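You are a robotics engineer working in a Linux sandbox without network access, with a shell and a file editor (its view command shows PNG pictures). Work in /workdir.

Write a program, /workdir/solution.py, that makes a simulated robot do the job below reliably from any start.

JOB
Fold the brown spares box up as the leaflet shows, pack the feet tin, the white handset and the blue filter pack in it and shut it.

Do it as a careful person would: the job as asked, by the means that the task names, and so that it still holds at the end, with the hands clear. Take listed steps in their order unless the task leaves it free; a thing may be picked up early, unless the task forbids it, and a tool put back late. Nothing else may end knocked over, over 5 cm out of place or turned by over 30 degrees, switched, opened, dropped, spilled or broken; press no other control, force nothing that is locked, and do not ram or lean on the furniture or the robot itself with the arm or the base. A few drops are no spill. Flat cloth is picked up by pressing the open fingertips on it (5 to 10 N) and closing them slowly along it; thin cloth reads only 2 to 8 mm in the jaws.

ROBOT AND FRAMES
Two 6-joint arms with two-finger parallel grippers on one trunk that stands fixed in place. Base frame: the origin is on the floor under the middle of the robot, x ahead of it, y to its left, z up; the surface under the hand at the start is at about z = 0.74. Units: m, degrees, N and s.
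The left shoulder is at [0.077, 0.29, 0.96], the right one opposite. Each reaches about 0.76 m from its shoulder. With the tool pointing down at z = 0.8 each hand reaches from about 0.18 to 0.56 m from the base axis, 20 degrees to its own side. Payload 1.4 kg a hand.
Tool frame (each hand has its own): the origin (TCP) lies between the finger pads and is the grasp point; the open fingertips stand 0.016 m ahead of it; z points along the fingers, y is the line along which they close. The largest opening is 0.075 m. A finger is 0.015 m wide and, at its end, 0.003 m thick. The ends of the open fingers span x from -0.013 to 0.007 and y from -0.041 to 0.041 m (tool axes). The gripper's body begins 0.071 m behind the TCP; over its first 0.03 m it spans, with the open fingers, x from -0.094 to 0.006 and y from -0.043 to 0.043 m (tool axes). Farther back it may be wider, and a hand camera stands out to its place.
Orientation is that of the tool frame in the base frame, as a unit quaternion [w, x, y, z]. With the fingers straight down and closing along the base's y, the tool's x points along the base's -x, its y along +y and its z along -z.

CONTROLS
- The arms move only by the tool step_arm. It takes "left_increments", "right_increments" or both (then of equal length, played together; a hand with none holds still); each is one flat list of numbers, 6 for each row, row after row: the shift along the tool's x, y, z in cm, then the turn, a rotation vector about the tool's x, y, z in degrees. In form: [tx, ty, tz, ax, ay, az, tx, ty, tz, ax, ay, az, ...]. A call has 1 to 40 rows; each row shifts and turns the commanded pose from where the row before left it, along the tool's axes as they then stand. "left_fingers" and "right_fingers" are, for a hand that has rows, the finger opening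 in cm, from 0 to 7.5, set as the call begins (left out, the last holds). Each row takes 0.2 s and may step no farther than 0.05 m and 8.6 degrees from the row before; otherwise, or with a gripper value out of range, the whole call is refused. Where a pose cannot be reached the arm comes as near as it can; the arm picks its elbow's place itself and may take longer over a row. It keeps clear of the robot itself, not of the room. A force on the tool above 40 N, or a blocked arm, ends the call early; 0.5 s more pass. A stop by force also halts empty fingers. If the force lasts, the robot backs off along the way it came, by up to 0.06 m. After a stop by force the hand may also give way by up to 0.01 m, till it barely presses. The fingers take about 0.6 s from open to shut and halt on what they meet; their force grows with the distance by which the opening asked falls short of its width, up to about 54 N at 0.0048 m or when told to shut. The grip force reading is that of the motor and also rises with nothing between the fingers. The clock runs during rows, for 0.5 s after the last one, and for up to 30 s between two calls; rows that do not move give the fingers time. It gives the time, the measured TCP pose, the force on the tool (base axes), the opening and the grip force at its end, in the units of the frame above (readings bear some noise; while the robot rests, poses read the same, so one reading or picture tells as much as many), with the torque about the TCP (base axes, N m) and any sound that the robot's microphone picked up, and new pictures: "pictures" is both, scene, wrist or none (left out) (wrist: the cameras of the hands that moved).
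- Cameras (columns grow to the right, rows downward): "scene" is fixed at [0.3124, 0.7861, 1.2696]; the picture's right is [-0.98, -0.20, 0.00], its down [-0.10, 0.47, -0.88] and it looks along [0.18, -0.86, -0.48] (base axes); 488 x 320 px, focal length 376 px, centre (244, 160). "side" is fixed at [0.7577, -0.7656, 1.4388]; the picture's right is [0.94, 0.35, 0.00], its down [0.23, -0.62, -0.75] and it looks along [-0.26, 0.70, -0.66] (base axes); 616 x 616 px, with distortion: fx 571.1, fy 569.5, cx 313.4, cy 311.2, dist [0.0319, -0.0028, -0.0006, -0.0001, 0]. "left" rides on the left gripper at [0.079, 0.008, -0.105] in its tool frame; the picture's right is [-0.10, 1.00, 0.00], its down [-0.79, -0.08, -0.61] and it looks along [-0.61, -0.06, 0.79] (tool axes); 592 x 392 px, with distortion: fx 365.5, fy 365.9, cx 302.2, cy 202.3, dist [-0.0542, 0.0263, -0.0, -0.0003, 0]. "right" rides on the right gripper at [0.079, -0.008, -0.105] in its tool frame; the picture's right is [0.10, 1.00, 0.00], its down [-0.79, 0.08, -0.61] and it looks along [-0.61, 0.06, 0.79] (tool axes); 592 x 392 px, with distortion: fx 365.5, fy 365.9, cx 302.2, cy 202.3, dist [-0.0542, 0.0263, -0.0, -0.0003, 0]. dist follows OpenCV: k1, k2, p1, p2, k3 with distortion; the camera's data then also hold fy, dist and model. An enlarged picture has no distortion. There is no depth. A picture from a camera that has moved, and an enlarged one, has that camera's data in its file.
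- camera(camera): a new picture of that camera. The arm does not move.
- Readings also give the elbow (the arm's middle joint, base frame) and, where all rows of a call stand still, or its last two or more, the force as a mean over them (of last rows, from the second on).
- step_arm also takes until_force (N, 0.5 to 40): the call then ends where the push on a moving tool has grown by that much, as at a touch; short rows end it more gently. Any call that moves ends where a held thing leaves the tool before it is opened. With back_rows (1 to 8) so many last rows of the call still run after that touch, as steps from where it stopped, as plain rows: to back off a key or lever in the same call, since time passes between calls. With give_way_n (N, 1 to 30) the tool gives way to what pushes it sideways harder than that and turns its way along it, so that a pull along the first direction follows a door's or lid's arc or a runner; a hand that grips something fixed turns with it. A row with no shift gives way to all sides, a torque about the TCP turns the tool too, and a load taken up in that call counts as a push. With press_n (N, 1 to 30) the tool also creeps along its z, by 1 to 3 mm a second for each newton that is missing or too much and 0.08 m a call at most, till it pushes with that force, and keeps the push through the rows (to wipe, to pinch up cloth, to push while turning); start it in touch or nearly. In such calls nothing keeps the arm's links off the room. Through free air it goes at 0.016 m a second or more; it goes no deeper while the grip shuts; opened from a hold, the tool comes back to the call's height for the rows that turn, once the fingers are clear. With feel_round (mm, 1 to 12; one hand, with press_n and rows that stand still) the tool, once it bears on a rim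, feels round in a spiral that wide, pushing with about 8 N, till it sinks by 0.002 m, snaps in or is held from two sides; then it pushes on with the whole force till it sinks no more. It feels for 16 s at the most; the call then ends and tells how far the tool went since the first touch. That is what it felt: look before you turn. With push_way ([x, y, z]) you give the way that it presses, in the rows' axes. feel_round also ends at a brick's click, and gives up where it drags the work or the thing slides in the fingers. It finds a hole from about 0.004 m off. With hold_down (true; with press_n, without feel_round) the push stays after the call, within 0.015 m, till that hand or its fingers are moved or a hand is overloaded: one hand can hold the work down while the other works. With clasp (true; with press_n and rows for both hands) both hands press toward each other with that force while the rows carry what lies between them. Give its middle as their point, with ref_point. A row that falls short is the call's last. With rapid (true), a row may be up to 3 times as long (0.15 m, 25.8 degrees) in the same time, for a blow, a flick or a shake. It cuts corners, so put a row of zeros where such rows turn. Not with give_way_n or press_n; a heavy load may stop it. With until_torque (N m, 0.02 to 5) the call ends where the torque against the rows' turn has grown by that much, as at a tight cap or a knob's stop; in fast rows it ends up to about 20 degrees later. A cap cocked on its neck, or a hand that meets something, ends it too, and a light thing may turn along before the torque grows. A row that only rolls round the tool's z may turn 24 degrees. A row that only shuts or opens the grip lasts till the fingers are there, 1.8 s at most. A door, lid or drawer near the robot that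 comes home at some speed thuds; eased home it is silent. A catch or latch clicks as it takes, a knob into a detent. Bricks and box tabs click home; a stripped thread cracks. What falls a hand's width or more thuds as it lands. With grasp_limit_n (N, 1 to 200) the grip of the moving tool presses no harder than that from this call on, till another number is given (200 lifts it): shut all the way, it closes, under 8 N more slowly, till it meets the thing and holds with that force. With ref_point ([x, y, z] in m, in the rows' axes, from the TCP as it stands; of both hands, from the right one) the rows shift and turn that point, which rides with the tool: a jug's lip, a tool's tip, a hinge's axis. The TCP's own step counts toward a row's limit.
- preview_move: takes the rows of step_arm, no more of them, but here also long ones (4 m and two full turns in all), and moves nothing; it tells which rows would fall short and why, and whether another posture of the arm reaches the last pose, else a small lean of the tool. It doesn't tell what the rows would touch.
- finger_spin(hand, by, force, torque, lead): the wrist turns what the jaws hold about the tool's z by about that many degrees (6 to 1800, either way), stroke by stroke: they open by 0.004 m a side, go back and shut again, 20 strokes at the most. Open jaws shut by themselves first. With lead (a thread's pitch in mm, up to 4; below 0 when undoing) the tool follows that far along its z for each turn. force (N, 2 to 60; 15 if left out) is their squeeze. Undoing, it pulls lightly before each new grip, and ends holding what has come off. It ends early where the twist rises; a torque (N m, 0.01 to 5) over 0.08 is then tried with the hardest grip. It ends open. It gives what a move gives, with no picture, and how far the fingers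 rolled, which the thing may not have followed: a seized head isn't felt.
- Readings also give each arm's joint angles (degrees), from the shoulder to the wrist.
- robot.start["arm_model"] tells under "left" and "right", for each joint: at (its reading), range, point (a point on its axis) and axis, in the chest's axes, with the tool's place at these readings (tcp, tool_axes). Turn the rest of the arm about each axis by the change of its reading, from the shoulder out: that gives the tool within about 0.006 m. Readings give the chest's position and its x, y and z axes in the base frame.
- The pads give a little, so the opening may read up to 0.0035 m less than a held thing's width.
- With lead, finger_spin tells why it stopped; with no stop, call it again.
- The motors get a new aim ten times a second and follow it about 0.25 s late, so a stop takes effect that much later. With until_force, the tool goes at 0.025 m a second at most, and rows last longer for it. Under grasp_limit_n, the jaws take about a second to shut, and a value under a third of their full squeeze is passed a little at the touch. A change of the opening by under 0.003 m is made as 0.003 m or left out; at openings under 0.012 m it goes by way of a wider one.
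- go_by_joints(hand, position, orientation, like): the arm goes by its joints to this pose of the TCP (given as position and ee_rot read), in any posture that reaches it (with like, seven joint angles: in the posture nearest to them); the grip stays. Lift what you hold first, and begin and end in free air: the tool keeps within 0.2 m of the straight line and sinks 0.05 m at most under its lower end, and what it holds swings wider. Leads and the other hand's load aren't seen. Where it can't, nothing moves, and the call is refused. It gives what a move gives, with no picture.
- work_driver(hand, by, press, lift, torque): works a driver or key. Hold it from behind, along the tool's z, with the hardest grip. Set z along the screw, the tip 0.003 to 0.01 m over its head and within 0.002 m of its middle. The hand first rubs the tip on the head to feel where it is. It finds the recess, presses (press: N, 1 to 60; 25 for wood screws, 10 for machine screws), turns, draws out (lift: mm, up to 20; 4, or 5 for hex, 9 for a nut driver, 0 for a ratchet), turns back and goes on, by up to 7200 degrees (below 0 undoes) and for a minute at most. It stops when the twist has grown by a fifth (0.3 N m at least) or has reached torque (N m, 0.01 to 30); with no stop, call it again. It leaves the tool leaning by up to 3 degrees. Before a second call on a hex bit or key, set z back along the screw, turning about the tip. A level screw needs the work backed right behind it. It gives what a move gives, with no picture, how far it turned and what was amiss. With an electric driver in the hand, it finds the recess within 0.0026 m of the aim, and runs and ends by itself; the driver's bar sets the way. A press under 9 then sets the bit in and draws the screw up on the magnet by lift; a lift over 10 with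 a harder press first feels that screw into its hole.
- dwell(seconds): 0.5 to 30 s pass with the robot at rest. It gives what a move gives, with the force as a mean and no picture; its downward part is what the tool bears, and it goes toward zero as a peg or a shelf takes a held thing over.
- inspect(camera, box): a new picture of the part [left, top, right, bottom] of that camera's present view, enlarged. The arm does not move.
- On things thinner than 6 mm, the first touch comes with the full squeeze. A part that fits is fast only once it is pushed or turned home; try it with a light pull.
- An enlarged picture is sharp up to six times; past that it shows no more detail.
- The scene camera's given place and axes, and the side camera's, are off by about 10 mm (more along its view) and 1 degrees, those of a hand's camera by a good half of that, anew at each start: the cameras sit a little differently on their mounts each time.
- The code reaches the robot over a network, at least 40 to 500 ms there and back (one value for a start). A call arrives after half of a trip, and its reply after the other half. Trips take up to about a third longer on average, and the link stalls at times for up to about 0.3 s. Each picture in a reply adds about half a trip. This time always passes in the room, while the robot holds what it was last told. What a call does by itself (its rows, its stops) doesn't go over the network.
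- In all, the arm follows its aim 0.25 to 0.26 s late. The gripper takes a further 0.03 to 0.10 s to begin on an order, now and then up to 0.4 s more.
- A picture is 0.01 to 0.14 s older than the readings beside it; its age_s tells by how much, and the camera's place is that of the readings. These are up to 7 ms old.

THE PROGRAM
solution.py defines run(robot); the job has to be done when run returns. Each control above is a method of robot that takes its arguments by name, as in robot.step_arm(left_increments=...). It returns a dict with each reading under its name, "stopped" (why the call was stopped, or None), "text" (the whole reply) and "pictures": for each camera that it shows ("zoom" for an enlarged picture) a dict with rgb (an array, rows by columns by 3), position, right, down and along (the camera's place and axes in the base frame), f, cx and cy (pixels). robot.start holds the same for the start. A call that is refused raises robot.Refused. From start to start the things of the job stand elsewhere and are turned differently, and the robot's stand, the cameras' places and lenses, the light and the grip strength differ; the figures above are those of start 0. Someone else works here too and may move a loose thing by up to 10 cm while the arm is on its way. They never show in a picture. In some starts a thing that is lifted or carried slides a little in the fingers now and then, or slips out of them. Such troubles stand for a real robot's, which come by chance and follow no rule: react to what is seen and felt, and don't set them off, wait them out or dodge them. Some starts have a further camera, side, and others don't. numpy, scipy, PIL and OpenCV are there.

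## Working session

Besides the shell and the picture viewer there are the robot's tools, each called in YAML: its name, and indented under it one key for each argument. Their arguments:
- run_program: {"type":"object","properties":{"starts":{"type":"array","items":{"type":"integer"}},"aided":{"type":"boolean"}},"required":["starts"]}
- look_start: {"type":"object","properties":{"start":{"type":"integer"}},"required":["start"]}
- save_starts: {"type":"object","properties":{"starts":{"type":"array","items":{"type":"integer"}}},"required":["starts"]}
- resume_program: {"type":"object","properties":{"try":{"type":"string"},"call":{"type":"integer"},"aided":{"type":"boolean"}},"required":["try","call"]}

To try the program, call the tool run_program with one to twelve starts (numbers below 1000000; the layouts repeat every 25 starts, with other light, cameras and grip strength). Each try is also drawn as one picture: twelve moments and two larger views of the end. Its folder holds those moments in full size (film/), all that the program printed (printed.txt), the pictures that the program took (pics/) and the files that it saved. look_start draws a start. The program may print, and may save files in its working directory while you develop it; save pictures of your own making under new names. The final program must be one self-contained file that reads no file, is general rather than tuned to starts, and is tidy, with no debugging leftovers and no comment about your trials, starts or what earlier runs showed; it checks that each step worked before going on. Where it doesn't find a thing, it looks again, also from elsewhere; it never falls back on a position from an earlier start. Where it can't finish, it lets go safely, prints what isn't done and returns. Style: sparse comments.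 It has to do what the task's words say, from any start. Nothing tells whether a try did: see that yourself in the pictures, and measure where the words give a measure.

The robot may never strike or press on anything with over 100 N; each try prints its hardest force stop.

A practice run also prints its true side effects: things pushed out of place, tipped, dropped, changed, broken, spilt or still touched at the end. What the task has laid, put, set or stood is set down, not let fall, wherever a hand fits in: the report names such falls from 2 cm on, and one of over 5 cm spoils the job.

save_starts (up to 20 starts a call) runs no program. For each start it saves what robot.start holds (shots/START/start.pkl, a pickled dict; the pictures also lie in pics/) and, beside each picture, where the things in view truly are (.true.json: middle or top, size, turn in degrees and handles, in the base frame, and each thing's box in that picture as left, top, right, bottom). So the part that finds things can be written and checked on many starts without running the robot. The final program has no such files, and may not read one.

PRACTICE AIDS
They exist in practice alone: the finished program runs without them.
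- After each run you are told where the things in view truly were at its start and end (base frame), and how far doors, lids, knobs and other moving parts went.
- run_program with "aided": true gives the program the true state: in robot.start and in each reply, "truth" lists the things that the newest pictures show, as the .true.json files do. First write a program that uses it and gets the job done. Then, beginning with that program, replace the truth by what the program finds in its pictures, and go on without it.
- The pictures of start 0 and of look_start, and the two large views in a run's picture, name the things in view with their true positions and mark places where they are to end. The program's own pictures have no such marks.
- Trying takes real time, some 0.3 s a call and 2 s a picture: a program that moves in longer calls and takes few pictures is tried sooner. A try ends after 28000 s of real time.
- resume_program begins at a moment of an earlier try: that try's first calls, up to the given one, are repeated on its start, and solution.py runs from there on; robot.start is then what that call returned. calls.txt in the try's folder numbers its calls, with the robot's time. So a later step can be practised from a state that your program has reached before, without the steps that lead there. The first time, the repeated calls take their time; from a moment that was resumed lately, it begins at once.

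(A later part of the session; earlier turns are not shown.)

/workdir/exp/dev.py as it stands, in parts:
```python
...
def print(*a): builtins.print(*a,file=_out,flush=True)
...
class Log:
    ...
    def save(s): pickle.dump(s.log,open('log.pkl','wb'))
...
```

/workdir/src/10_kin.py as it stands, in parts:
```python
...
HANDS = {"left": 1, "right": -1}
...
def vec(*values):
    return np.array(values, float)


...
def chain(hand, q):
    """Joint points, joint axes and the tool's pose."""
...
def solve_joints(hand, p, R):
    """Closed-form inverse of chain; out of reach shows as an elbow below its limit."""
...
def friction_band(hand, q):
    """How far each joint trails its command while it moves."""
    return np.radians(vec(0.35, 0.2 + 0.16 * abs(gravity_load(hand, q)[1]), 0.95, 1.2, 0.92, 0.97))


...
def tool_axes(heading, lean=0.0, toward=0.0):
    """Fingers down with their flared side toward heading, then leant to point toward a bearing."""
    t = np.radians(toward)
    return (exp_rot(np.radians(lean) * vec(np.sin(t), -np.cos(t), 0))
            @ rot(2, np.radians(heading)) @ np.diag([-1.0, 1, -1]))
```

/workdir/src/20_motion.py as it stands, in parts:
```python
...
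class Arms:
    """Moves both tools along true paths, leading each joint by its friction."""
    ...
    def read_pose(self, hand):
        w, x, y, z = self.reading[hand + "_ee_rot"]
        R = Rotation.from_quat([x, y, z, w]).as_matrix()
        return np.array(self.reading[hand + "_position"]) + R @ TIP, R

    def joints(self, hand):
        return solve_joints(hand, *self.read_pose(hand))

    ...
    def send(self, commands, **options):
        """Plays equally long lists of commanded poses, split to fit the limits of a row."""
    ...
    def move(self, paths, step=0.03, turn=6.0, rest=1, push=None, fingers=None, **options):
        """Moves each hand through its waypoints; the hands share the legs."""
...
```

```bash
cd /workdir && ls -la . src exp tools && cat src/10_kin.py src/20_motion.py
```

```text
.:
total 64
drwxr-xr-x 11 agent agent  4096 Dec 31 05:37 .
drwxr-xr-x 22 root  root   4096 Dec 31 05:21 ..
drwxr-xr-x  2 agent agent  4096 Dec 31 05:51 __pycache__
drwxr-xr-x  2 agent agent  4096 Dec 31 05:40 exp
drwxr-xr-x  2 agent agent  4096 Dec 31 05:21 pics
drwxr-xr-x 12 agent agent  4096 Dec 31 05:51 runs
drwxr-xr-x 27 agent agent  4096 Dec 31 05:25 shots
-rw-r--r--  1 agent agent 15366 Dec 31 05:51 solution.py
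drwxr-xr-x  2 agent agent  4096 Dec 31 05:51 src
drwxr-xr-x  3 agent agent  4096 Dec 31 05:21 start0
drwxr-xr-x  2 agent agent  4096 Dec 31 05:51 tools
drwxr-xr-x  2 agent agent  4096 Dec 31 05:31 view

exp:
total 68
drwxr-xr-x  2 agent agent  4096 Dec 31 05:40 .
drwxr-xr-x 11 agent agent  4096 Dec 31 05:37 ..
-rw-r--r--  1 agent agent   622 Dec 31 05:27 base0.py
-rw-r--r--  1 agent agent  1482 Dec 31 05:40 dev.py
-rw-r--r--  1 agent agent  1044 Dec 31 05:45 e1.py
-rw-r--r--  1 agent agent  2670 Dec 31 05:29 kin.py
-rw-r--r--  1 agent agent 44864 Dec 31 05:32 pnp0.pkl

src:
total 24
drwxr-xr-x  2 agent agent 4096 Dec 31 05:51 .
drwxr-xr-x 11 agent agent 4096 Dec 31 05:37 ..
-rw-r--r--  1 agent agent 5232 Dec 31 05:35 10_kin.py
-rw-r--r--  1 agent agent 6443 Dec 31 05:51 20_motion.py

tools:
total 40
drwxr-xr-x  2 agent agent 4096 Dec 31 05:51 .
drwxr-xr-x 11 agent agent 4096 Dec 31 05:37 ..
-rwxr-xr-x  1 agent agent  105 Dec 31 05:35 build.sh
-rw-r--r--  1 agent agent 1058 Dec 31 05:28 cam.py
-rwxr-xr-x  1 agent agent  140 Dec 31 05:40 last.sh
-rw-r--r--  1 agent agent  553 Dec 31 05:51 lib.py
-rw-r--r--  1 agent agent  809 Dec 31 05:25 mont.py
-rw-r--r--  1 agent agent 3660 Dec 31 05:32 pnp0.py
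-rw-r--r--  1 agent agent 3001 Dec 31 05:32 pnp1.py
-rw-r--r--  1 agent agent 2089 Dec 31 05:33 pnp2.py
import cv2
import numpy as np
from scipy.spatial.transform import Rotation

TABLE = 0.74
HANDS = {"left": 1, "right": -1}
UP = np.array([0.0, 0.0, 1.0])


class Failed(Exception):
    """A step that could not be done."""


def vec(*values):
    return np.array(values, float)


def unit(v):
    return np.asarray(v, float) / (np.linalg.norm(v) + 1e-12)


def cross(a, b):
    return vec(a[1] * b[2] - a[2] * b[1], a[2] * b[0] - a[0] * b[2], a[0] * b[1] - a[1] * b[0])


def wrap(degrees, period=360.0):
    return (degrees + period / 2) % period - period / 2


def rot(axis, angle):
    c, s = np.cos(angle), np.sin(angle)
    i, j = (axis + 1) % 3, (axis + 2) % 3
    R = np.eye(3)
    R[i, i] = R[j, j] = c
    R[j, i], R[i, j] = s, -s
    return R


def exp_rot(w):
    return cv2.Rodrigues(np.array(w, float))[0]


def log_rot(R):
    return Rotation.from_matrix(R).as_rotvec()


def between(a, b, t):
    """The pose a fraction t of the way from pose a to pose b."""
    return a[0] + (b[0] - a[0]) * t, a[1] @ exp_rot(log_rot(a[1].T @ b[1]) * t)


# ---------------------------------------------------------------- arm model
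# Poses are (point, axes); the point is the middle between the fingertips.

TIP = vec(0.001, 0.0, 0.016)
JOINT_LOW = np.radians([-140, -88, 16, -88, -88, -118])
JOINT_HIGH = np.radians([140, 118, 175, 88, 88, 118])
JOINT_AXES = (2, 1, 1, 1, 2, 0)
LINKS = np.array([[0.02, 0, 0], [0, 0, 0.264], [0.245, 0, 0.06], [0.0741, 0, 0], [0, 0, 0],
                  [0.1663 + TIP[2], 0, -0.044 - TIP[0]]])
FLANGE = np.array([[0, 0, 1.0], [0, 1, 0], [-1, 0, 0]])


def arm_base(hand):
    return vec(0.06, 0.3 * HANDS[hand], 0.96)


def chain(hand, q):
    """Joint points, joint axes and the tool's pose."""
    p, R, points, axes = arm_base(hand), np.eye(3), [], []
    for axis, angle, link in zip(JOINT_AXES, q - vec(0, 0, np.pi / 2, 0, 0, 0), LINKS):
        points.append(p)
        axes.append(R[:, axis])
        R = R @ rot(axis, angle)
        p = p + R @ link
    return np.array(points), np.array(axes), p, R @ FLANGE


def solve_joints(hand, p, R):
    """Closed-form inverse of chain; out of reach shows as an elbow below its limit."""
    wrist = p - R @ (TIP + (0.044, 0, 0.1663)) - arm_base(hand)
    turn = np.arctan2(wrist[1], wrist[0])
    local = rot(2, -turn) @ R @ FLANGE.T
    swing = np.arcsin(np.clip(local[1, 0], -1, 1))
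    pitch = np.arctan2(-local[2, 0], local[0, 0])
    rest = rot(2, -swing) @ rot(1, -pitch) @ local
    r = np.hypot(wrist[0], wrist[1]) - LINKS[0, 0] - LINKS[3, 0] * np.cos(pitch)
    z = wrist[2] + LINKS[3, 0] * np.sin(pitch)
    upper, fore = LINKS[1, 2], np.linalg.norm(LINKS[2])
    c = (r * r + z * z - upper ** 2 - fore ** 2) / (2 * upper * fore)
    bend = np.arccos(np.clip(c, -1, 1)) - 3 * max(c - 1, 0)
    shoulder = np.arctan2(r, z) - np.arctan2(fore * np.sin(bend), upper + fore * np.cos(bend))
    elbow = bend + np.arctan2(LINKS[2, 2], LINKS[2, 0])
    return vec(turn, shoulder, elbow, pitch - shoulder - elbow + np.pi / 2, swing,
               np.arctan2(rest[2, 1], rest[1, 1]))


def gravity_load(hand, q):
    P, A, _, R = chain(hand, q)
    masses = ((1.2, (P[1] + P[2]) / 2), (0.85, (P[2] + P[3]) / 2), (0.8, P[4]),
              (0.6, P[4] + 0.06 * R[:, 2]))
    load = np.zeros(6)
    for j in range(1, 5):
        lever = sum(m * (c - P[j]) for m, c in masses[j - 1:])
        load[j] = 9.81 * (A[j, 1] * lever[0] - A[j, 0] * lever[1])
    return load


def friction_band(hand, q):
    """How far each joint trails its command while it moves."""
    return np.radians(vec(0.35, 0.2 + 0.16 * abs(gravity_load(hand, q)[1]), 0.95, 1.2, 0.92, 0.97))


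# Calibration: joint offsets, base shift, base tilt, camera shift, camera turn, sag, play.
ARM_SIGMA = np.r_[np.radians([1, 1, 1, 4, 4, 4]), [0.015] * 3, [0.012] * 2, [0.006] * 3,
                  [0.011] * 3, 0.5, 0.4]
SAG = np.radians([0, 0.05, 0.06, 0.45, 0.4, 0])
PLAY = np.radians([0.17, 0.1, 0.02, 0.06, 0.12, 0.06])


def true_pose(hand, q, cal, way=0.0):
    """The tool's pose for motor angles q; way is the direction each joint last moved in."""
    load = gravity_load(hand, q) - vec(0, 9, 4.5, 0, 0, 0)
    _, _, p, R = chain(hand, q + cal[:6] + SAG * (1 + cal[17]) * load - PLAY * (1 + cal[18]) * way)
    tilt, centre = exp_rot((cal[9], cal[10], 0)), vec(0.35, 0.1 * HANDS[hand], 0.8)
    return centre + tilt @ (p - centre) + cal[6:9], tilt @ R


def motor_joints(hand, pose, cal):
    p, R = pose
    for _ in range(5):
        q = solve_joints(hand, p, R) - cal[:6]
        if q[2] + cal[2] < JOINT_LOW[2]:
            break
        got_p, got_R = true_pose(hand, q, cal)
        if np.linalg.norm(pose[0] - got_p) < 1e-4:
            break
        p, R = p + pose[0] - got_p, pose[1] @ got_R.T @ R
    return q


def joint_margin(q):
    room = np.minimum(q - JOINT_LOW, JOINT_HIGH - q)
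    room[2] = (room[2] - 0.1) / 2
    return np.degrees(room.min())


def tool_axes(heading, lean=0.0, toward=0.0):
    """Fingers down with their flared side toward heading, then leant to point toward a bearing."""
    t = np.radians(toward)
    return (exp_rot(np.radians(lean) * vec(np.sin(t), -np.cos(t), 0))
            @ rot(2, np.radians(heading)) @ np.diag([-1.0, 1, -1]))


# ---------------------------------------------------------------- motion

class Arms:
    """Moves both tools along true paths, leading each joint by its friction."""

    def __init__(self, robot):
        self.robot = robot
        self.reading = robot.start
        self.cal = {h: np.zeros(len(ARM_SIGMA)) for h in HANDS}
        self.command = {h: self.read_pose(h) for h in HANDS}
        self.way = {h: np.zeros(6) for h in HANDS}
        self.goal = {h: None for h in HANDS}
        self.aimed = {h: self.joints(h) for h in HANDS}
        self.leading = {h: np.zeros(6) for h in HANDS}
        self.trim = {h: np.zeros(6) for h in HANDS}
        self.rub = {h: np.ones(6) for h in HANDS}

    def read_pose(self, hand):
        w, x, y, z = self.reading[hand + "_ee_rot"]
        R = Rotation.from_quat([x, y, z, w]).as_matrix()
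        return np.array(self.reading[hand + "_position"]) + R @ TIP, R

    def joints(self, hand):
        return solve_joints(hand, *self.read_pose(hand))

    def pose(self, hand):
        return true_pose(hand, self.joints(hand), self.cal[hand], self.way[hand])

    def opening(self, hand):
        return self.reading[hand + "_gripper_width"]

    def margin(self, hand, pose):
        return joint_margin(motor_joints(hand, pose, self.cal[hand]))

    def send(self, commands, **options):
        """Plays equally long lists of commanded poses, split to fit the limits of a row."""
        rows = {h: [] for h in commands}
        ends = []
        last = {h: self.command[h] for h in commands}
        for i in range(len(next(iter(commands.values())))):
            parts = int(max(max(np.linalg.norm(c[i][0] - last[h][0]) / 0.045,
                                np.linalg.norm(log_rot(last[h][1].T @ c[i][1])) / 0.145)
                            for h, c in commands.items())) + 1
            first = dict(last)
            for k in range(1, parts + 1):
                for h, c in commands.items():
                    (p0, R0), (p, R) = last[h], between(first[h], c[i], k / parts)
                    shift = R0.T @ (p - R @ TIP - p0 + R0 @ TIP)
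                    rows[h].append(np.r_[100 * shift, np.degrees(log_rot(R0.T @ R))])
                    last[h] = (p, R)
                ends.append(dict(last))
        for i in range(0, len(ends), 40):
            before = {h: self.joints(h) for h in HANDS}
            call = {h + "_increments": np.ravel(r[i:i + 40]).tolist() for h, r in rows.items()}
            check = self.robot.preview_move(**call)["text"]
            if "fall short" in check:
                raise Failed(check)
            self.reading = self.robot.step_arm(**call, **options)
            self.command.update(ends[min(i + 40, len(ends)) - 1])
            for h in HANDS:
                self.way[h] = np.clip(self.way[h] + (self.joints(h) - before[h]) / PLAY, -1, 1)
                trail = solve_joints(h, *self.command[h]) - self.joints(h)
                sliding = np.abs(trail) > 0.6 * friction_band(h, self.joints(h))
                moved = np.abs(self.joints(h) - before[h]) > 0.003
                self.way[h] = np.where(sliding & moved, np.sign(trail), self.way[h])
            if self.reading["stopped"]:
                print("STOP", self.reading["stopped"])
                self.command.update({h: self.read_pose(h) for h in commands})
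                return False
        return True

    def lead(self, hand, path, push):
        """Commands that make the soft joints follow the path and push with a force."""
        commands = []
        for pose in path:
            q = motor_joints(hand, pose, self.cal[hand])
            if joint_margin(q) < -1:
                raise Failed(f"a pose of the {hand} hand is out of reach {pose[0]} {np.degrees(q)}")
            moving = np.abs(q - self.aimed[hand]) > 0.001
            way = np.where(moving, np.sign(q - self.aimed[hand]), self.leading[hand])
            self.trim[hand] *= (way == self.leading[hand]) * np.exp(-np.abs(q - self.aimed[hand]) / 0.2)
            self.aimed[hand] = np.where(moving, q, self.aimed[hand])
            self.leading[hand] = way
            aim = q + way * (0.85 * self.rub[hand] * friction_band(hand, q) + PLAY) + self.trim[hand]
            if push is not None:
                points, axes, p, _ = chain(hand, q)
                aim = aim + np.cross(axes, p - points) @ push / STIFFNESS
            commands.append(chain(hand, np.clip(aim, JOINT_LOW + 0.03, JOINT_HIGH - 0.03))[2:])
        return commands

    def settle(self, hands, within=0.0012, tries=5):
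        """Works off what is left of the error, in free air."""
        for _ in range(tries):
            off = [h for h in hands if np.linalg.norm(self.pose(h)[0] - self.goal[h][0]) > within]
            if not off:
                return
            for h in off:
                error = (motor_joints(h, self.goal[h], self.cal[h]) + PLAY * self.way[h]
                         - self.joints(h))
                error *= np.abs(error) > vec(0.0012, 0.0012, 0.0012, 0.002, 0.003, 0.008)
                turned = error * self.leading[h] < 0
                self.trim[h] = np.where(turned, 0, np.clip(self.trim[h] + 0.9 * error, -0.03, 0.03))
                self.leading[h] = np.where(error != 0, np.sign(error), self.leading[h])
            self.move({h: [self.goal[h]] for h in off}, rest=0)

    def move(self, paths, step=0.03, turn=6.0, rest=1, push=None, fingers=None, **options):
        """Moves each hand through its waypoints; the hands share the legs."""
        legs = max(len(w) for w in paths.values())
        last = {h: self.goal[h] or self.pose(h) for h in paths}
        dense = {h: [] for h in paths}
        for i in range(legs):
            to = {h: w[min(i, len(w) - 1)] for h, w in paths.items()}
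            n = int(max(max(np.linalg.norm(to[h][0] - last[h][0]) / step,
                            np.degrees(np.linalg.norm(log_rot(last[h][1].T @ to[h][1]))) / turn)
                        for h in paths)) + 1
            for h in paths:
                dense[h] += [between(last[h], to[h], k / n) for k in range(1, n + 1)]
            last = to
        commands = {h: self.lead(h, d, (push or {}).get(h)) for h, d in dense.items()}
        self.goal.update(last)
        options.update({h + "_fingers": 100 * w for h, w in (fingers or {}).items()})
        return self.send({h: c + c[-1:] * rest for h, c in commands.items()}, **options)


STIFFNESS = vec(75, 75, 75, 20, 11, 11)
```

```bash
cd /workdir && cat exp/dev.py exp/e1.py tools/build.sh tools/last.sh tools/lib.py tools/cam.py tools/mont.py
```

```text
import pickle, traceback, builtins
_out=open('out.txt','w')
def print(*a): builtins.print(*a,file=_out,flush=True)
np.set_printoptions(precision=1, suppress=True, linewidth=200)
SHORT = {'right side':'sR','left side':'sL','right front ear':'feR','left front ear':'feL','right back ear':'beR','left back ear':'beL','front wall':'fw','wall top':'wt','inner wall':'iw','back wall':'bw','lid':'lid','right lid wing':'wR','left lid wing':'wL','lid flap':'fl'}
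class Log:
    def __init__(s,robot):
        s._r=robot; s.start=robot.start; s.Refused=robot.Refused; s.T={}; s.log=[('start',{},s.strip(robot.start))]
    def strip(s,r):
        s.T.update({t['name']:t for t in r.get('truth',[])}); s.fresh={t['name'] for t in r.get('truth',[])}
        return {k:v for k,v in r.items() if k!='pictures'}
    def __getattr__(s,n):
        def f(**k):
            r=getattr(s._r,n)(**k); s.log.append((n,k,s.strip(r)))
            for key in r:
                if 'sound' in key or 'heard' in key: print('   [%d]'%(len(s.log)-1),key,r[key])
            return r
        return f
    def save(s): pickle.dump(s.log,open('log.pkl','wb'))
    def state(s):
        b=s.T.get('brown spares box')
        if not b: return ''
        return f"box {b['centre']} {b['yaw']} t{b['tilt']} "+' '.join(f"{v}{'' if 'brown spares box '+k in s.fresh else '?'}={s.T['brown spares box '+k]['now']:.0f}" for k,v in SHORT.items() if 'brown spares box '+k in s.T and abs(s.T['brown spares box '+k]['now'])>1)
def run(robot):
    R=Log(robot);A=Arms(R)
    A.cal['left'][:11]=np.r_[np.radians([-.4,-.35,-.14,.6,1.1,-3.3]),.0018,.0043,-.003,.0042,.0063]
    A.cal['right'][:11]=np.r_[np.radians([.2,1.18,-1.19,-4.9,-1.6,2.6]),-.0239,.0009,.0054,-.001,-.0048]
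    yaw=-158.1;c=vec(.451,-.047,.74);Rb=rot(2,np.radians(yaw))
    def frame():
        loc={'':(0,0),' back wall':(0,86.5),' front wall':(0,-86.5),' right side':(86.5,0),' left side':(-86.5,0)}
        T=R.T;K=[k for k in loc if 'brown spares box'+k in R.fresh];b=T['brown spares box']
        return vec(*b['centre'][:2],.74),rot(2,np.radians(b['yaw']))
    def W(x,y,z):
        return W.c+W.R@vec(x,y,z)/1000
    def sync(): W.c,W.R=frame();W.yaw=R.T['brown spares box']['yaw']
    W.sync=sync;sync()
    def show(t):
        c,Rb=frame()
        print(len(R.log)-1,t,*[Rb.T@(A.pose(h)[0]-c)*1000 for h in HANDS],A.reading['left_force'],A.reading['right_force'],R.state())
    try:
        body(R,A,W,show,yaw)
    except Exception: print(traceback.format_exc()[-600:])
    finally: R.save()
#!/bin/bash
cd /workdir; cat src/[0-8]*.py exp/dev.py - > solution.py; python3 -m py_compile solution.py
#!/bin/bash
d=$(ls -d /workdir/runs/*/ | sort -V | tail -1); echo $d; grep -v '^\.\.\.\.\.' $d/out.txt | tail -${1:-70} | cut -c1-${2:-220}
import sys,glob,pickle,json
sys.path.insert(0,'/workdir/tools')
for _f in sorted(glob.glob('/workdir/src/[0-8]*.py')): exec(compile(open(_f).read(),_f,'exec'))
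np.set_printoptions(precision=2,suppress=True,linewidth=200)
from mont import mont
from cam import load,truth
def q2R(q): return Rotation.from_quat([q[1],q[2],q[3],q[0]]).as_matrix()
def rdir(n): return sorted(glob.glob(f'/workdir/runs/{n}*'))[-1]
def getlog(n): return pickle.load(open(rdir(n)+'/log.pkl','rb'))
def rpose(r,h): R=q2R(r[h+'_ee_rot']);return np.array(r[h+'_position'])+R@TIP,R
import numpy as np, cv2, json, glob
def proj(c,P):
    P=np.asarray(P,float)-c['position']
    z=P@np.asarray(c['along']);x=P@np.asarray(c['right'])/z;y=P@np.asarray(c['down'])/z
    if 'dist' in c:
        k1,k2,p1,p2,k3=c['dist'];r2=np.minimum(x*x+y*y,3);g=1+k1*r2+k2*r2**2+k3*r2**3
        x,y=x*g+2*p1*x*y+p2*(r2+2*x*x),y*g+p1*(r2+2*y*y)+2*p2*x*y
    uv=np.stack([c['f']*x+c['cx'],c.get('fy',c['f'])*y+c['cy']],-1)
    uv[z<0.01]=-1e4
    return uv
def ortho(c,O,ex,ey,w,h,res):
    u,v=np.meshgrid(np.arange(w),np.arange(h))
    P=np.asarray(O)+u[...,None]*res*np.asarray(ex)+v[...,None]*res*np.asarray(ey)
    uv=(proj(c,P)-0.5).astype(np.float32)
    return cv2.remap(c['rgb'],uv[...,0],uv[...,1],cv2.INTER_LINEAR)
def load(f):
    c=json.load(open(f[:-4]+'.json'));c={k:(np.array(v) if isinstance(v,list) else v) for k,v in c.items()}
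    c['rgb']=cv2.imread(f)[...,::-1].copy();return c
def truth(s):
    T={}
    for f in glob.glob(f'/workdir/shots/{s}/pics/*.true.json'):
        for t in json.load(open(f))['things']: T[t['name']]=t
    return T
import sys
from PIL import Image, ImageDraw
def mont(files,out,cols,scale=1.0,labels=None):
    ims=[Image.open(f).convert('RGB') if isinstance(f,str) else Image.fromarray(f) for f in files]
    w=int(max(i.width for i in ims)*scale);h=int(max(i.height for i in ims)*scale)
    rows=(len(ims)+cols-1)//cols
    M=Image.new('RGB',(w*cols,h*rows))
    for k,i in enumerate(ims):
        i=i.resize((int(i.width*scale),int(i.height*scale)),Image.LANCZOS)
        d=ImageDraw.Draw(i); t=labels[k] if labels else (files[k][-30:] if isinstance(files[k],str) else str(k))
        d.rectangle([0,0,6*len(t)+4,12],fill=(0,0,0)); d.text((2,1),t,fill=(255,255,0))
        M.paste(i,((k%cols)*w,(k//cols)*h))
    M.save(out)
if __name__=='__main__':
    mont(sys.argv[4:],sys.argv[1],int(sys.argv[2]),float(sys.argv[3]))
```

View /workdir/start0/pics/000_side.png

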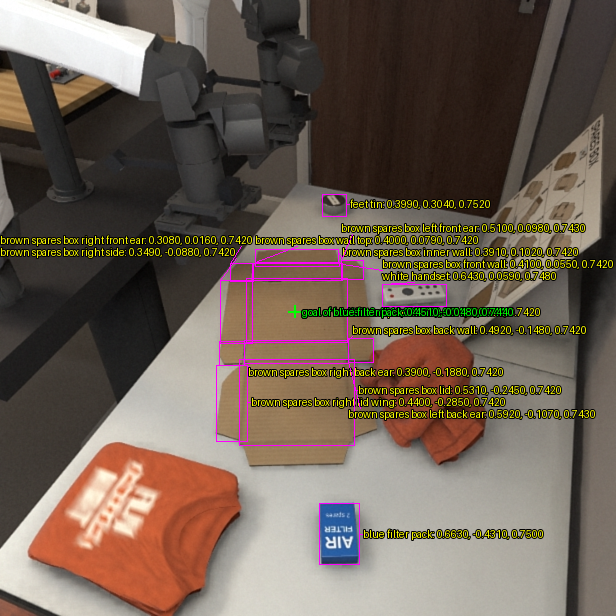

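```bash
cd /workdir && ls view runs runs/011* && python3 tools/mont.py view/m.png 2 1 shots/0/pics/*scene.png shots/0/pics/*left.png shots/0/pics/*right.png shots/1/pics/*scene.png && cat shots/0/pics/*side.true.json | head -c 3500; tools/last.sh 30
```

```text
runs:
003_start11
004_start1
005_start0
005_start7
006_start5
007_start7
008_start0
009_start0
010_start0
011_start0

runs/011_start0:
calls.txt
film
film.png
log.pkl
out.txt
pics
printed.txt
solution.py

view:
a.png
b.png
blank.png
c.png
d.png
{"time_s": 0.0, "things": [{"name": "brown spares box", "centre": [0.451, -0.047, 0.742], "size": [0.173, 0.173, 0.003], "yaw": -158.0, "tilt": 0, "foot_top_z": [0.74, 0.744], "box": [246, 278, 347, 342]}, {"name": "feet tin", "centre": [0.399, 0.304, 0.752], "size": [0.055, 0.055, 0.024], "yaw": -49.0, "tilt": 0, "foot_top_z": [0.74, 0.764], "box": [322, 194, 346, 216]}, {"name": "brown spares box inside", "top": [0.451, -0.048, 0.744], "size": [0.146, 0.136], "yaw": -158.0}, {"name": "white handset", "centre": [0.643, 0.059, 0.748], "size": [0.038, 0.115, 0.017], "yaw": 117.0, "tilt": 0, "foot_top_z": [0.74, 0.757], "box": [382, 284, 446, 306]}, {"name": "blue filter pack", "centre": [0.663, -0.431, 0.75], "size": [0.045, 0.07, 0.02], "yaw": -158.0, "tilt": 0, "foot_top_z": [0.74, 0.76], "box": [319, 503, 359, 564]}, {"name": "brown spares box right back ear", "centre": [0.39, -0.188, 0.742], "handles": [[0.401, -0.204, 0.742]], "moves": "turns", "axis": [-0.93, -0.37, 0.0], "pivot": [0.38, -0.165, 0.742], "now": -0.0, "shut_open": [90.0, 0.0], "box": [219, 341, 244, 365]}, {"name": "brown spares box inner wall", "centre": [0.391, 0.102, 0.742], "handles": [[0.385, 0.115, 0.742]], "moves": "turns", "axis": [0.93, 0.37, 0.01], "pivot": [0.399, 0.082, 0.742], "now": -0.0,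 "shut_open": [90.0, 0.0], "box": [255, 249, 338, 263]}, {"name": "brown spares box right side", "centre": [0.349, -0.088, 0.742], "moves": "turns", "axis": [-0.37, 0.93, 0.0], "pivot": [0.371, -0.079, 0.742], "now": 0.1, "shut_open": [90.0, 0.0], "box": [220, 280, 252, 343]}, {"name": "brown spares box wall top", "centre": [0.4, 0.079, 0.742], "moves": "turns", "axis": [0.93, 0.37, 0.01], "pivot": [0.401, 0.075, 0.742], "now": -0.0, "shut_open": [90.0, 0.0], "box": [255, 262, 339, 266]}, {"name": "brown spares box right front ear", "centre": [0.308, 0.016, 0.742], "handles": [[0.303, 0.038, 0.742]], "moves": "turns", "axis": [0.93, 0.37, 0.0], "pivot": [0.318, -0.011, 0.742], "now": 0.0, "shut_open": [90.0, 0.0], "box": [230, 263, 253, 281]}, {"name": "brown spares box front wall", "centre": [0.41, 0.055, 0.742], "moves": "turns", "axis": [0.93, 0.37, 0.01], "pivot": [0.418, 0.033, 0.742], "now": -0.0, "shut_open": [90.0, 0.0], "box": [252, 263, 342, 280]}, {"name": "brown spares box right lid wing", "centre": [0.44, -0.285, 0.742], "handles": [[0.433, -0.298, 0.742]], "moves": "turns", "axis": [-0.37, 0.93, 0.0], "pivot": [0.455, -0.275, 0.742], "now": 0.0, "shut_open": [90.0, 0.0], "box": [216, 365, 247, 441]}, {"name": "brown spares box back wall", "centre": [0.492, -0.148, 0.742], "moves": "turns", "axis": [-0.93, -0.37, -0.01], "pivot": [0.483, -0.127, 0.742], "now": 0.0, "shut_open": [90.0, 0.0], "box": [244, 340, 348, 363]}, {"name": "brown spares box left front ear", "centre": [0.51, 0.098, 0.743], "handles": [[0.493, 0.115, 0.743]], "moves": "turns", "axis": [0.93, 0.37, 0.01], "pivot": [0.521, 0.071, 0.743], "now": -0.0, "shut_open": [90.0, 0.0], "box": [341, 260, 363, 279]}, {"name": "brown spares box lid", "centre": [0.531, -0.245, 0.742], "moves": "turns",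 "axis": [-0.93, -0.37, -0.01], "pivot": [0.5, -0.169, 0.742], "now": -0.0, "shut_open": [90.0, 0.0], "box": [239, 359, 354, 445]}, {"name": "brown spares box left back ear", "centre": [0.592, -0.107, 0.743], "handles": [[0.591, -0.128, 0.743]], "moves": "turns", "axis": [-0.93, -0.37, -0.01], "pivot": [0.584, -0.083, 0.743], "now": -0.0, "shut_open": [90.0, 0.0], "box": [348, 338, 373, 362]}]}/workdir/runs/011_start0/
2 above [-28.3 -45.   11.1] [142.6  39.   19.2] [-0.6, -0.7, 0.1] [-1.1, 0.2, 1.0] box [0.451, -0.047, 0.742] -158.0 t0 
6 press [-28.6 -43.5   0.6] [141.7  40.5  18.7] [-1.2, 2.1, 23.5] [0.7, 0.2, 1.6] box [0.451, -0.047, 0.741] -158.0 t0 
right hand would fall short: row 2 (row 2: the arm would meet the other arm; short by 0.021 m and 1.0 degrees; no clear posture reaches the last pose from here; it does with the tool turned by [6.0, -14.0, 0.0] degrees a
right hand would fall short: row 2 (row 2: the arm would meet the other arm; short by 0.011 m and 1.0 degrees; no clear posture reaches the last pose from here; it does with the tool turned by [6.0, -14.0, 0.0] degrees a
18 down [-28.5 -43.6   0.1] [139.6  21.    1.7] [-0.7, 1.7, 24.3] [0.3, -1.7, 4.6] box [0.451, -0.047, 0.741] -158.0 t0 
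20 flat 15 5 pushed [-28.5 -43.6   0.1] [113.4  17.2  10.7] [-1.9, 4.4, 24.9] [-1.5, -0.4, 1.1] box [0.451, -0.047, 0.741] -158.0 t0 
22 3 [-28.5 -43.6   0.1] [111.5  16.8  12.6] [-1.4, 2.7, 24.7] [0.5, 1.0, -1.3] box [0.451, -0.047, 0.741] -158.0 t0 
24 6 [-28.5 -43.6   0.1] [109.2  15.9  15.9] [-1.8, 2.3, 25.2] [0.2, 0.4, -1.7] box [0.451, -0.047, 0.741] -158.0 t0 
26 9 [-28.5 -43.6   0.1] [107.6  15.4  18.8] [-0.9, 3.4, 25.3] [0.5, 0.4, -1.5] box [0.451, -0.047, 0.741] -158.0 t0 
28 13 [-28.6 -43.6   0.1] [104.6  14.3  23.9] [-1.2, 3.2, 24.3] [0.1, 0.2, -1.6] box [0.451, -0.047, 0.741] -158.0 t0 
34 down [-28.7 -43.6   0.1] [139.   21.2   1.8] [-0.5, 1.1, 23.5] [-1.3, 0.4, 7.2] box [0.451, -0.047, 0.741] -158.0 t0 
36 flat 15 10 pushed [-28.7 -43.6   0.1] [85.8  7.9 24.3] [-2.2, 3.2, 24.1] [-1.1, -0.2, 0.4] box [0.451, -0.047, 0.741] -158.0 t0 
38 3 [-28.7 -43.6   0.1] [82.6  8.2 29. ] [-1.4, 2.4, 24.3] [0.2, -0.3, -1.7] box [0.451, -0.047, 0.741] -158.0 t0 
40 6 [-28.7 -43.6   0.1] [80.5  8.  32.8] [-1.5, 2.6, 24.6] [-0.2, 0.2, -1.1] box [0.451, -0.047, 0.741] -158.0 t0 
42 9 [-28.7 -43.6   0.1] [78.7  7.5 36.6] [-1.5, 2.5, 24.6] [-0.3, 0.4, -2.2] box [0.451, -0.047, 0.741] -158.0 t0 
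44 13 [-28.7 -43.4   0.3] [76.6  7.  40.9] [-1.9, 2.6, 24.3] [-0.1, 0.3, -1.1] box [0.451, -0.047, 0.741] -158.0 t0 
52 down [-28.7 -43.4   0.3] [137.1  19.8   2.3] [-1.7, 3.4, 23.8] [-0.2, 0.0, 1.6] box [0.451, -0.047, 0.741] -158.0 t0 
54 flat 35 5 pushed [-28.7 -43.4   0.3] [114.4  13.7  12.2] [-0.9, 2.6, 24.2] [-0.7, -0.3, 1.5] box [0.451, -0.047, 0.741] -158.0 t0 
56 3 [-28.7 -43.4   0.3] [111.1  12.8  15.8] [-1.3, 2.4, 24.0] [-0.4, -0.8, -2.0] box [0.451, -0.047, 0.741] -158.0 t0 
58 6 [-28.7 -43.4   0.3] [108.3  12.1  20.6] [-0.8, 2.3, 25.0] [-0.5, 0.2, -2.3] box [0.451, -0.047, 0.741] -158.0 t0 
60 9 [-28.8 -43.3   0.3] [108.8  13.4  23.9] [-1.4, 2.7, 24.0] [1.5, 1.1, -1.2] box [0.451, -0.047, 0.741] -158.0 t0 
62 13 [-28.9 -43.1   0.3] [109.   14.   28.9] [-1.7, 2.7, 24.0] [0.7, 0.8, -2.3] box [0.451, -0.047, 0.741] -158.0 t0 
70 down [-28.9 -43.1   0.3] [137.7  21.3   1.7] [-0.9, 2.0, 23.2] [-2.9, -2.9, 4.5] box [0.451, -0.047, 0.741] -158.0 t0 
72 flat 35 10 pushed [-28.9 -43.1   0.3] [100.2   9.9  21.7] [-1.5, 2.7, 25.1] [-0.6, 0.2, 1.4] box [0.451, -0.047, 0.741] -158.0 t0 
74 3 [-28.9 -43.1   0.3] [91.8  7.2 31.6] [-1.5, 2.5, 23.9] [0.3, -0.2, -1.3] box [0.451, -0.047, 0.741] -158.0 t0 
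76 6 [-28.9 -43.1   0.3] [88.5  6.2 37.6] [-0.5, 2.1, 24.9] [-0.6, 0.0, -1.8] box [0.451, -0.047, 0.741] -158.0 t0 
78 9 [-29.  -43.    0.3] [89.2  7.3 40.2] [-1.2, 2.1, 24.4] [0.2, 1.4, -0.7] box [0.451, -0.047, 0.741] -158.0 t0 
80 13 [-29.  -43.    0.3] [87.2  6.3 46.4] [-1.8, 1.4, 23.9] [0.9, 1.4, -2.2] box [0.451, -0.047, 0.741] -158.0 t0 
```

View /workdir/view/m.png

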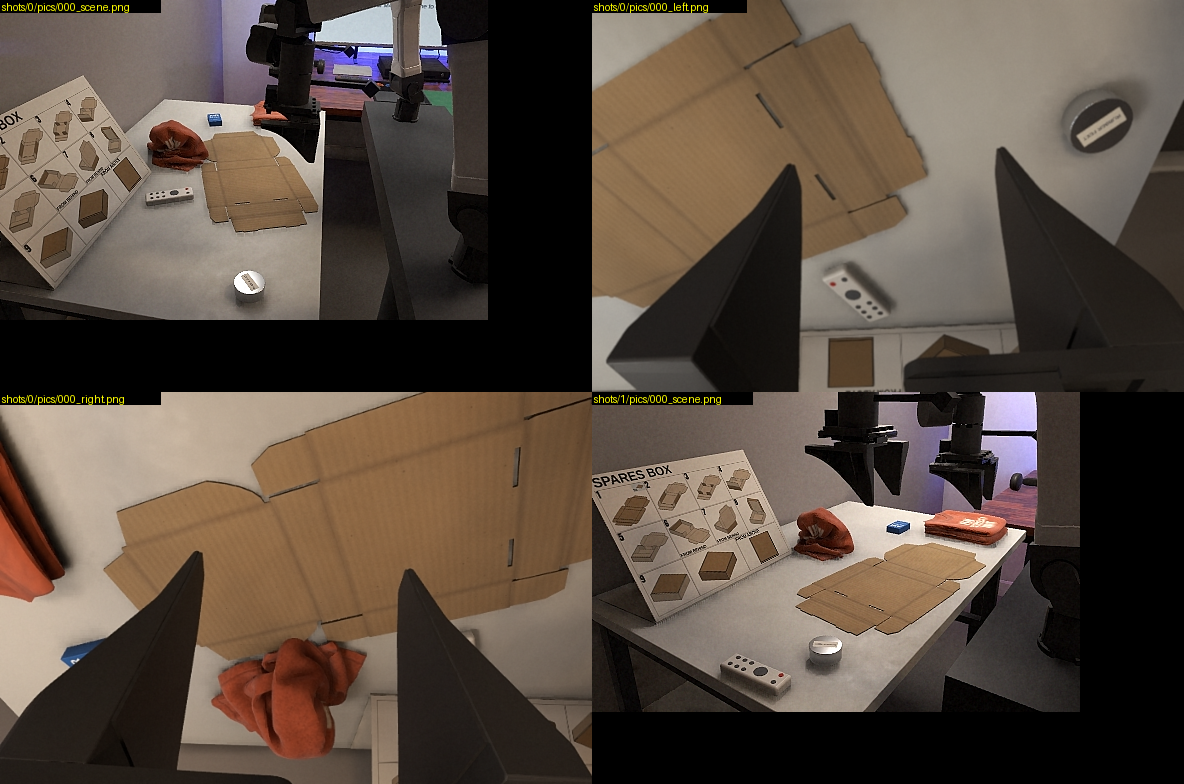

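```bash
cd /workdir && tools/build.sh <<'E'
def run(robot):
    R=Log(robot);A=Arms(R)
    np.set_printoptions(precision=2)
    try:
        A.move({'left':[(vec(.4,.2,.85),tool_axes(0))],'right':[(vec(.4,-.2,.85),tool_axes(20,20,90))]})
        q0={h:solve_joints(h,*A.command[h]) for h in HANDS}
        for d in [-4]+list(np.arange(-3.5,1.01,.25))+list(np.arange(.5,-3.6,-.25)):
            A.send({h:[chain(h,q0[h]+np.radians(d))[2:]] for h in HANDS})
            print('%.2f'%d,*[np.degrees(A.joints(h)-q0[h]) for h in HANDS])
        rng=np.random.default_rng(0)
        for k in range(12):
            G={h:(vec(rng.uniform(.3,.45),s*rng.uniform(.15,.3),rng.uniform(.8,.85)),tool_axes(rng.uniform(-50,50),rng.uniform(0,25),rng.uniform(-90,90))) for h,s in HANDS.items()}
            A.move({h:[G[h]] for h in HANDS})
            q={h:solve_joints(h,*G[h]) for h in HANDS}
            e0=[(A.read_pose(h)[0]-G[h][0])*1000 for h in HANDS]
            rep=1+k%3
            A.send({h:[chain(h,q[h]+(-1)**i*a*friction_band(h,q[h]))[2:] for i,a in enumerate(list(np.linspace(1.5,.7,9))+[0]) for _ in range(rep)] for h in HANDS})
            print(rep,*e0,*[(A.read_pose(h)[0]-G[h][0])*1000 for h in HANDS],*[np.degrees(A.joints(h)-q[h]) for h in HANDS])
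        print(A.reading['text'])
    except Exception: print(traceback.format_exc()[-600:])
    finally: R.save()
E
```

```text
(no output)
```

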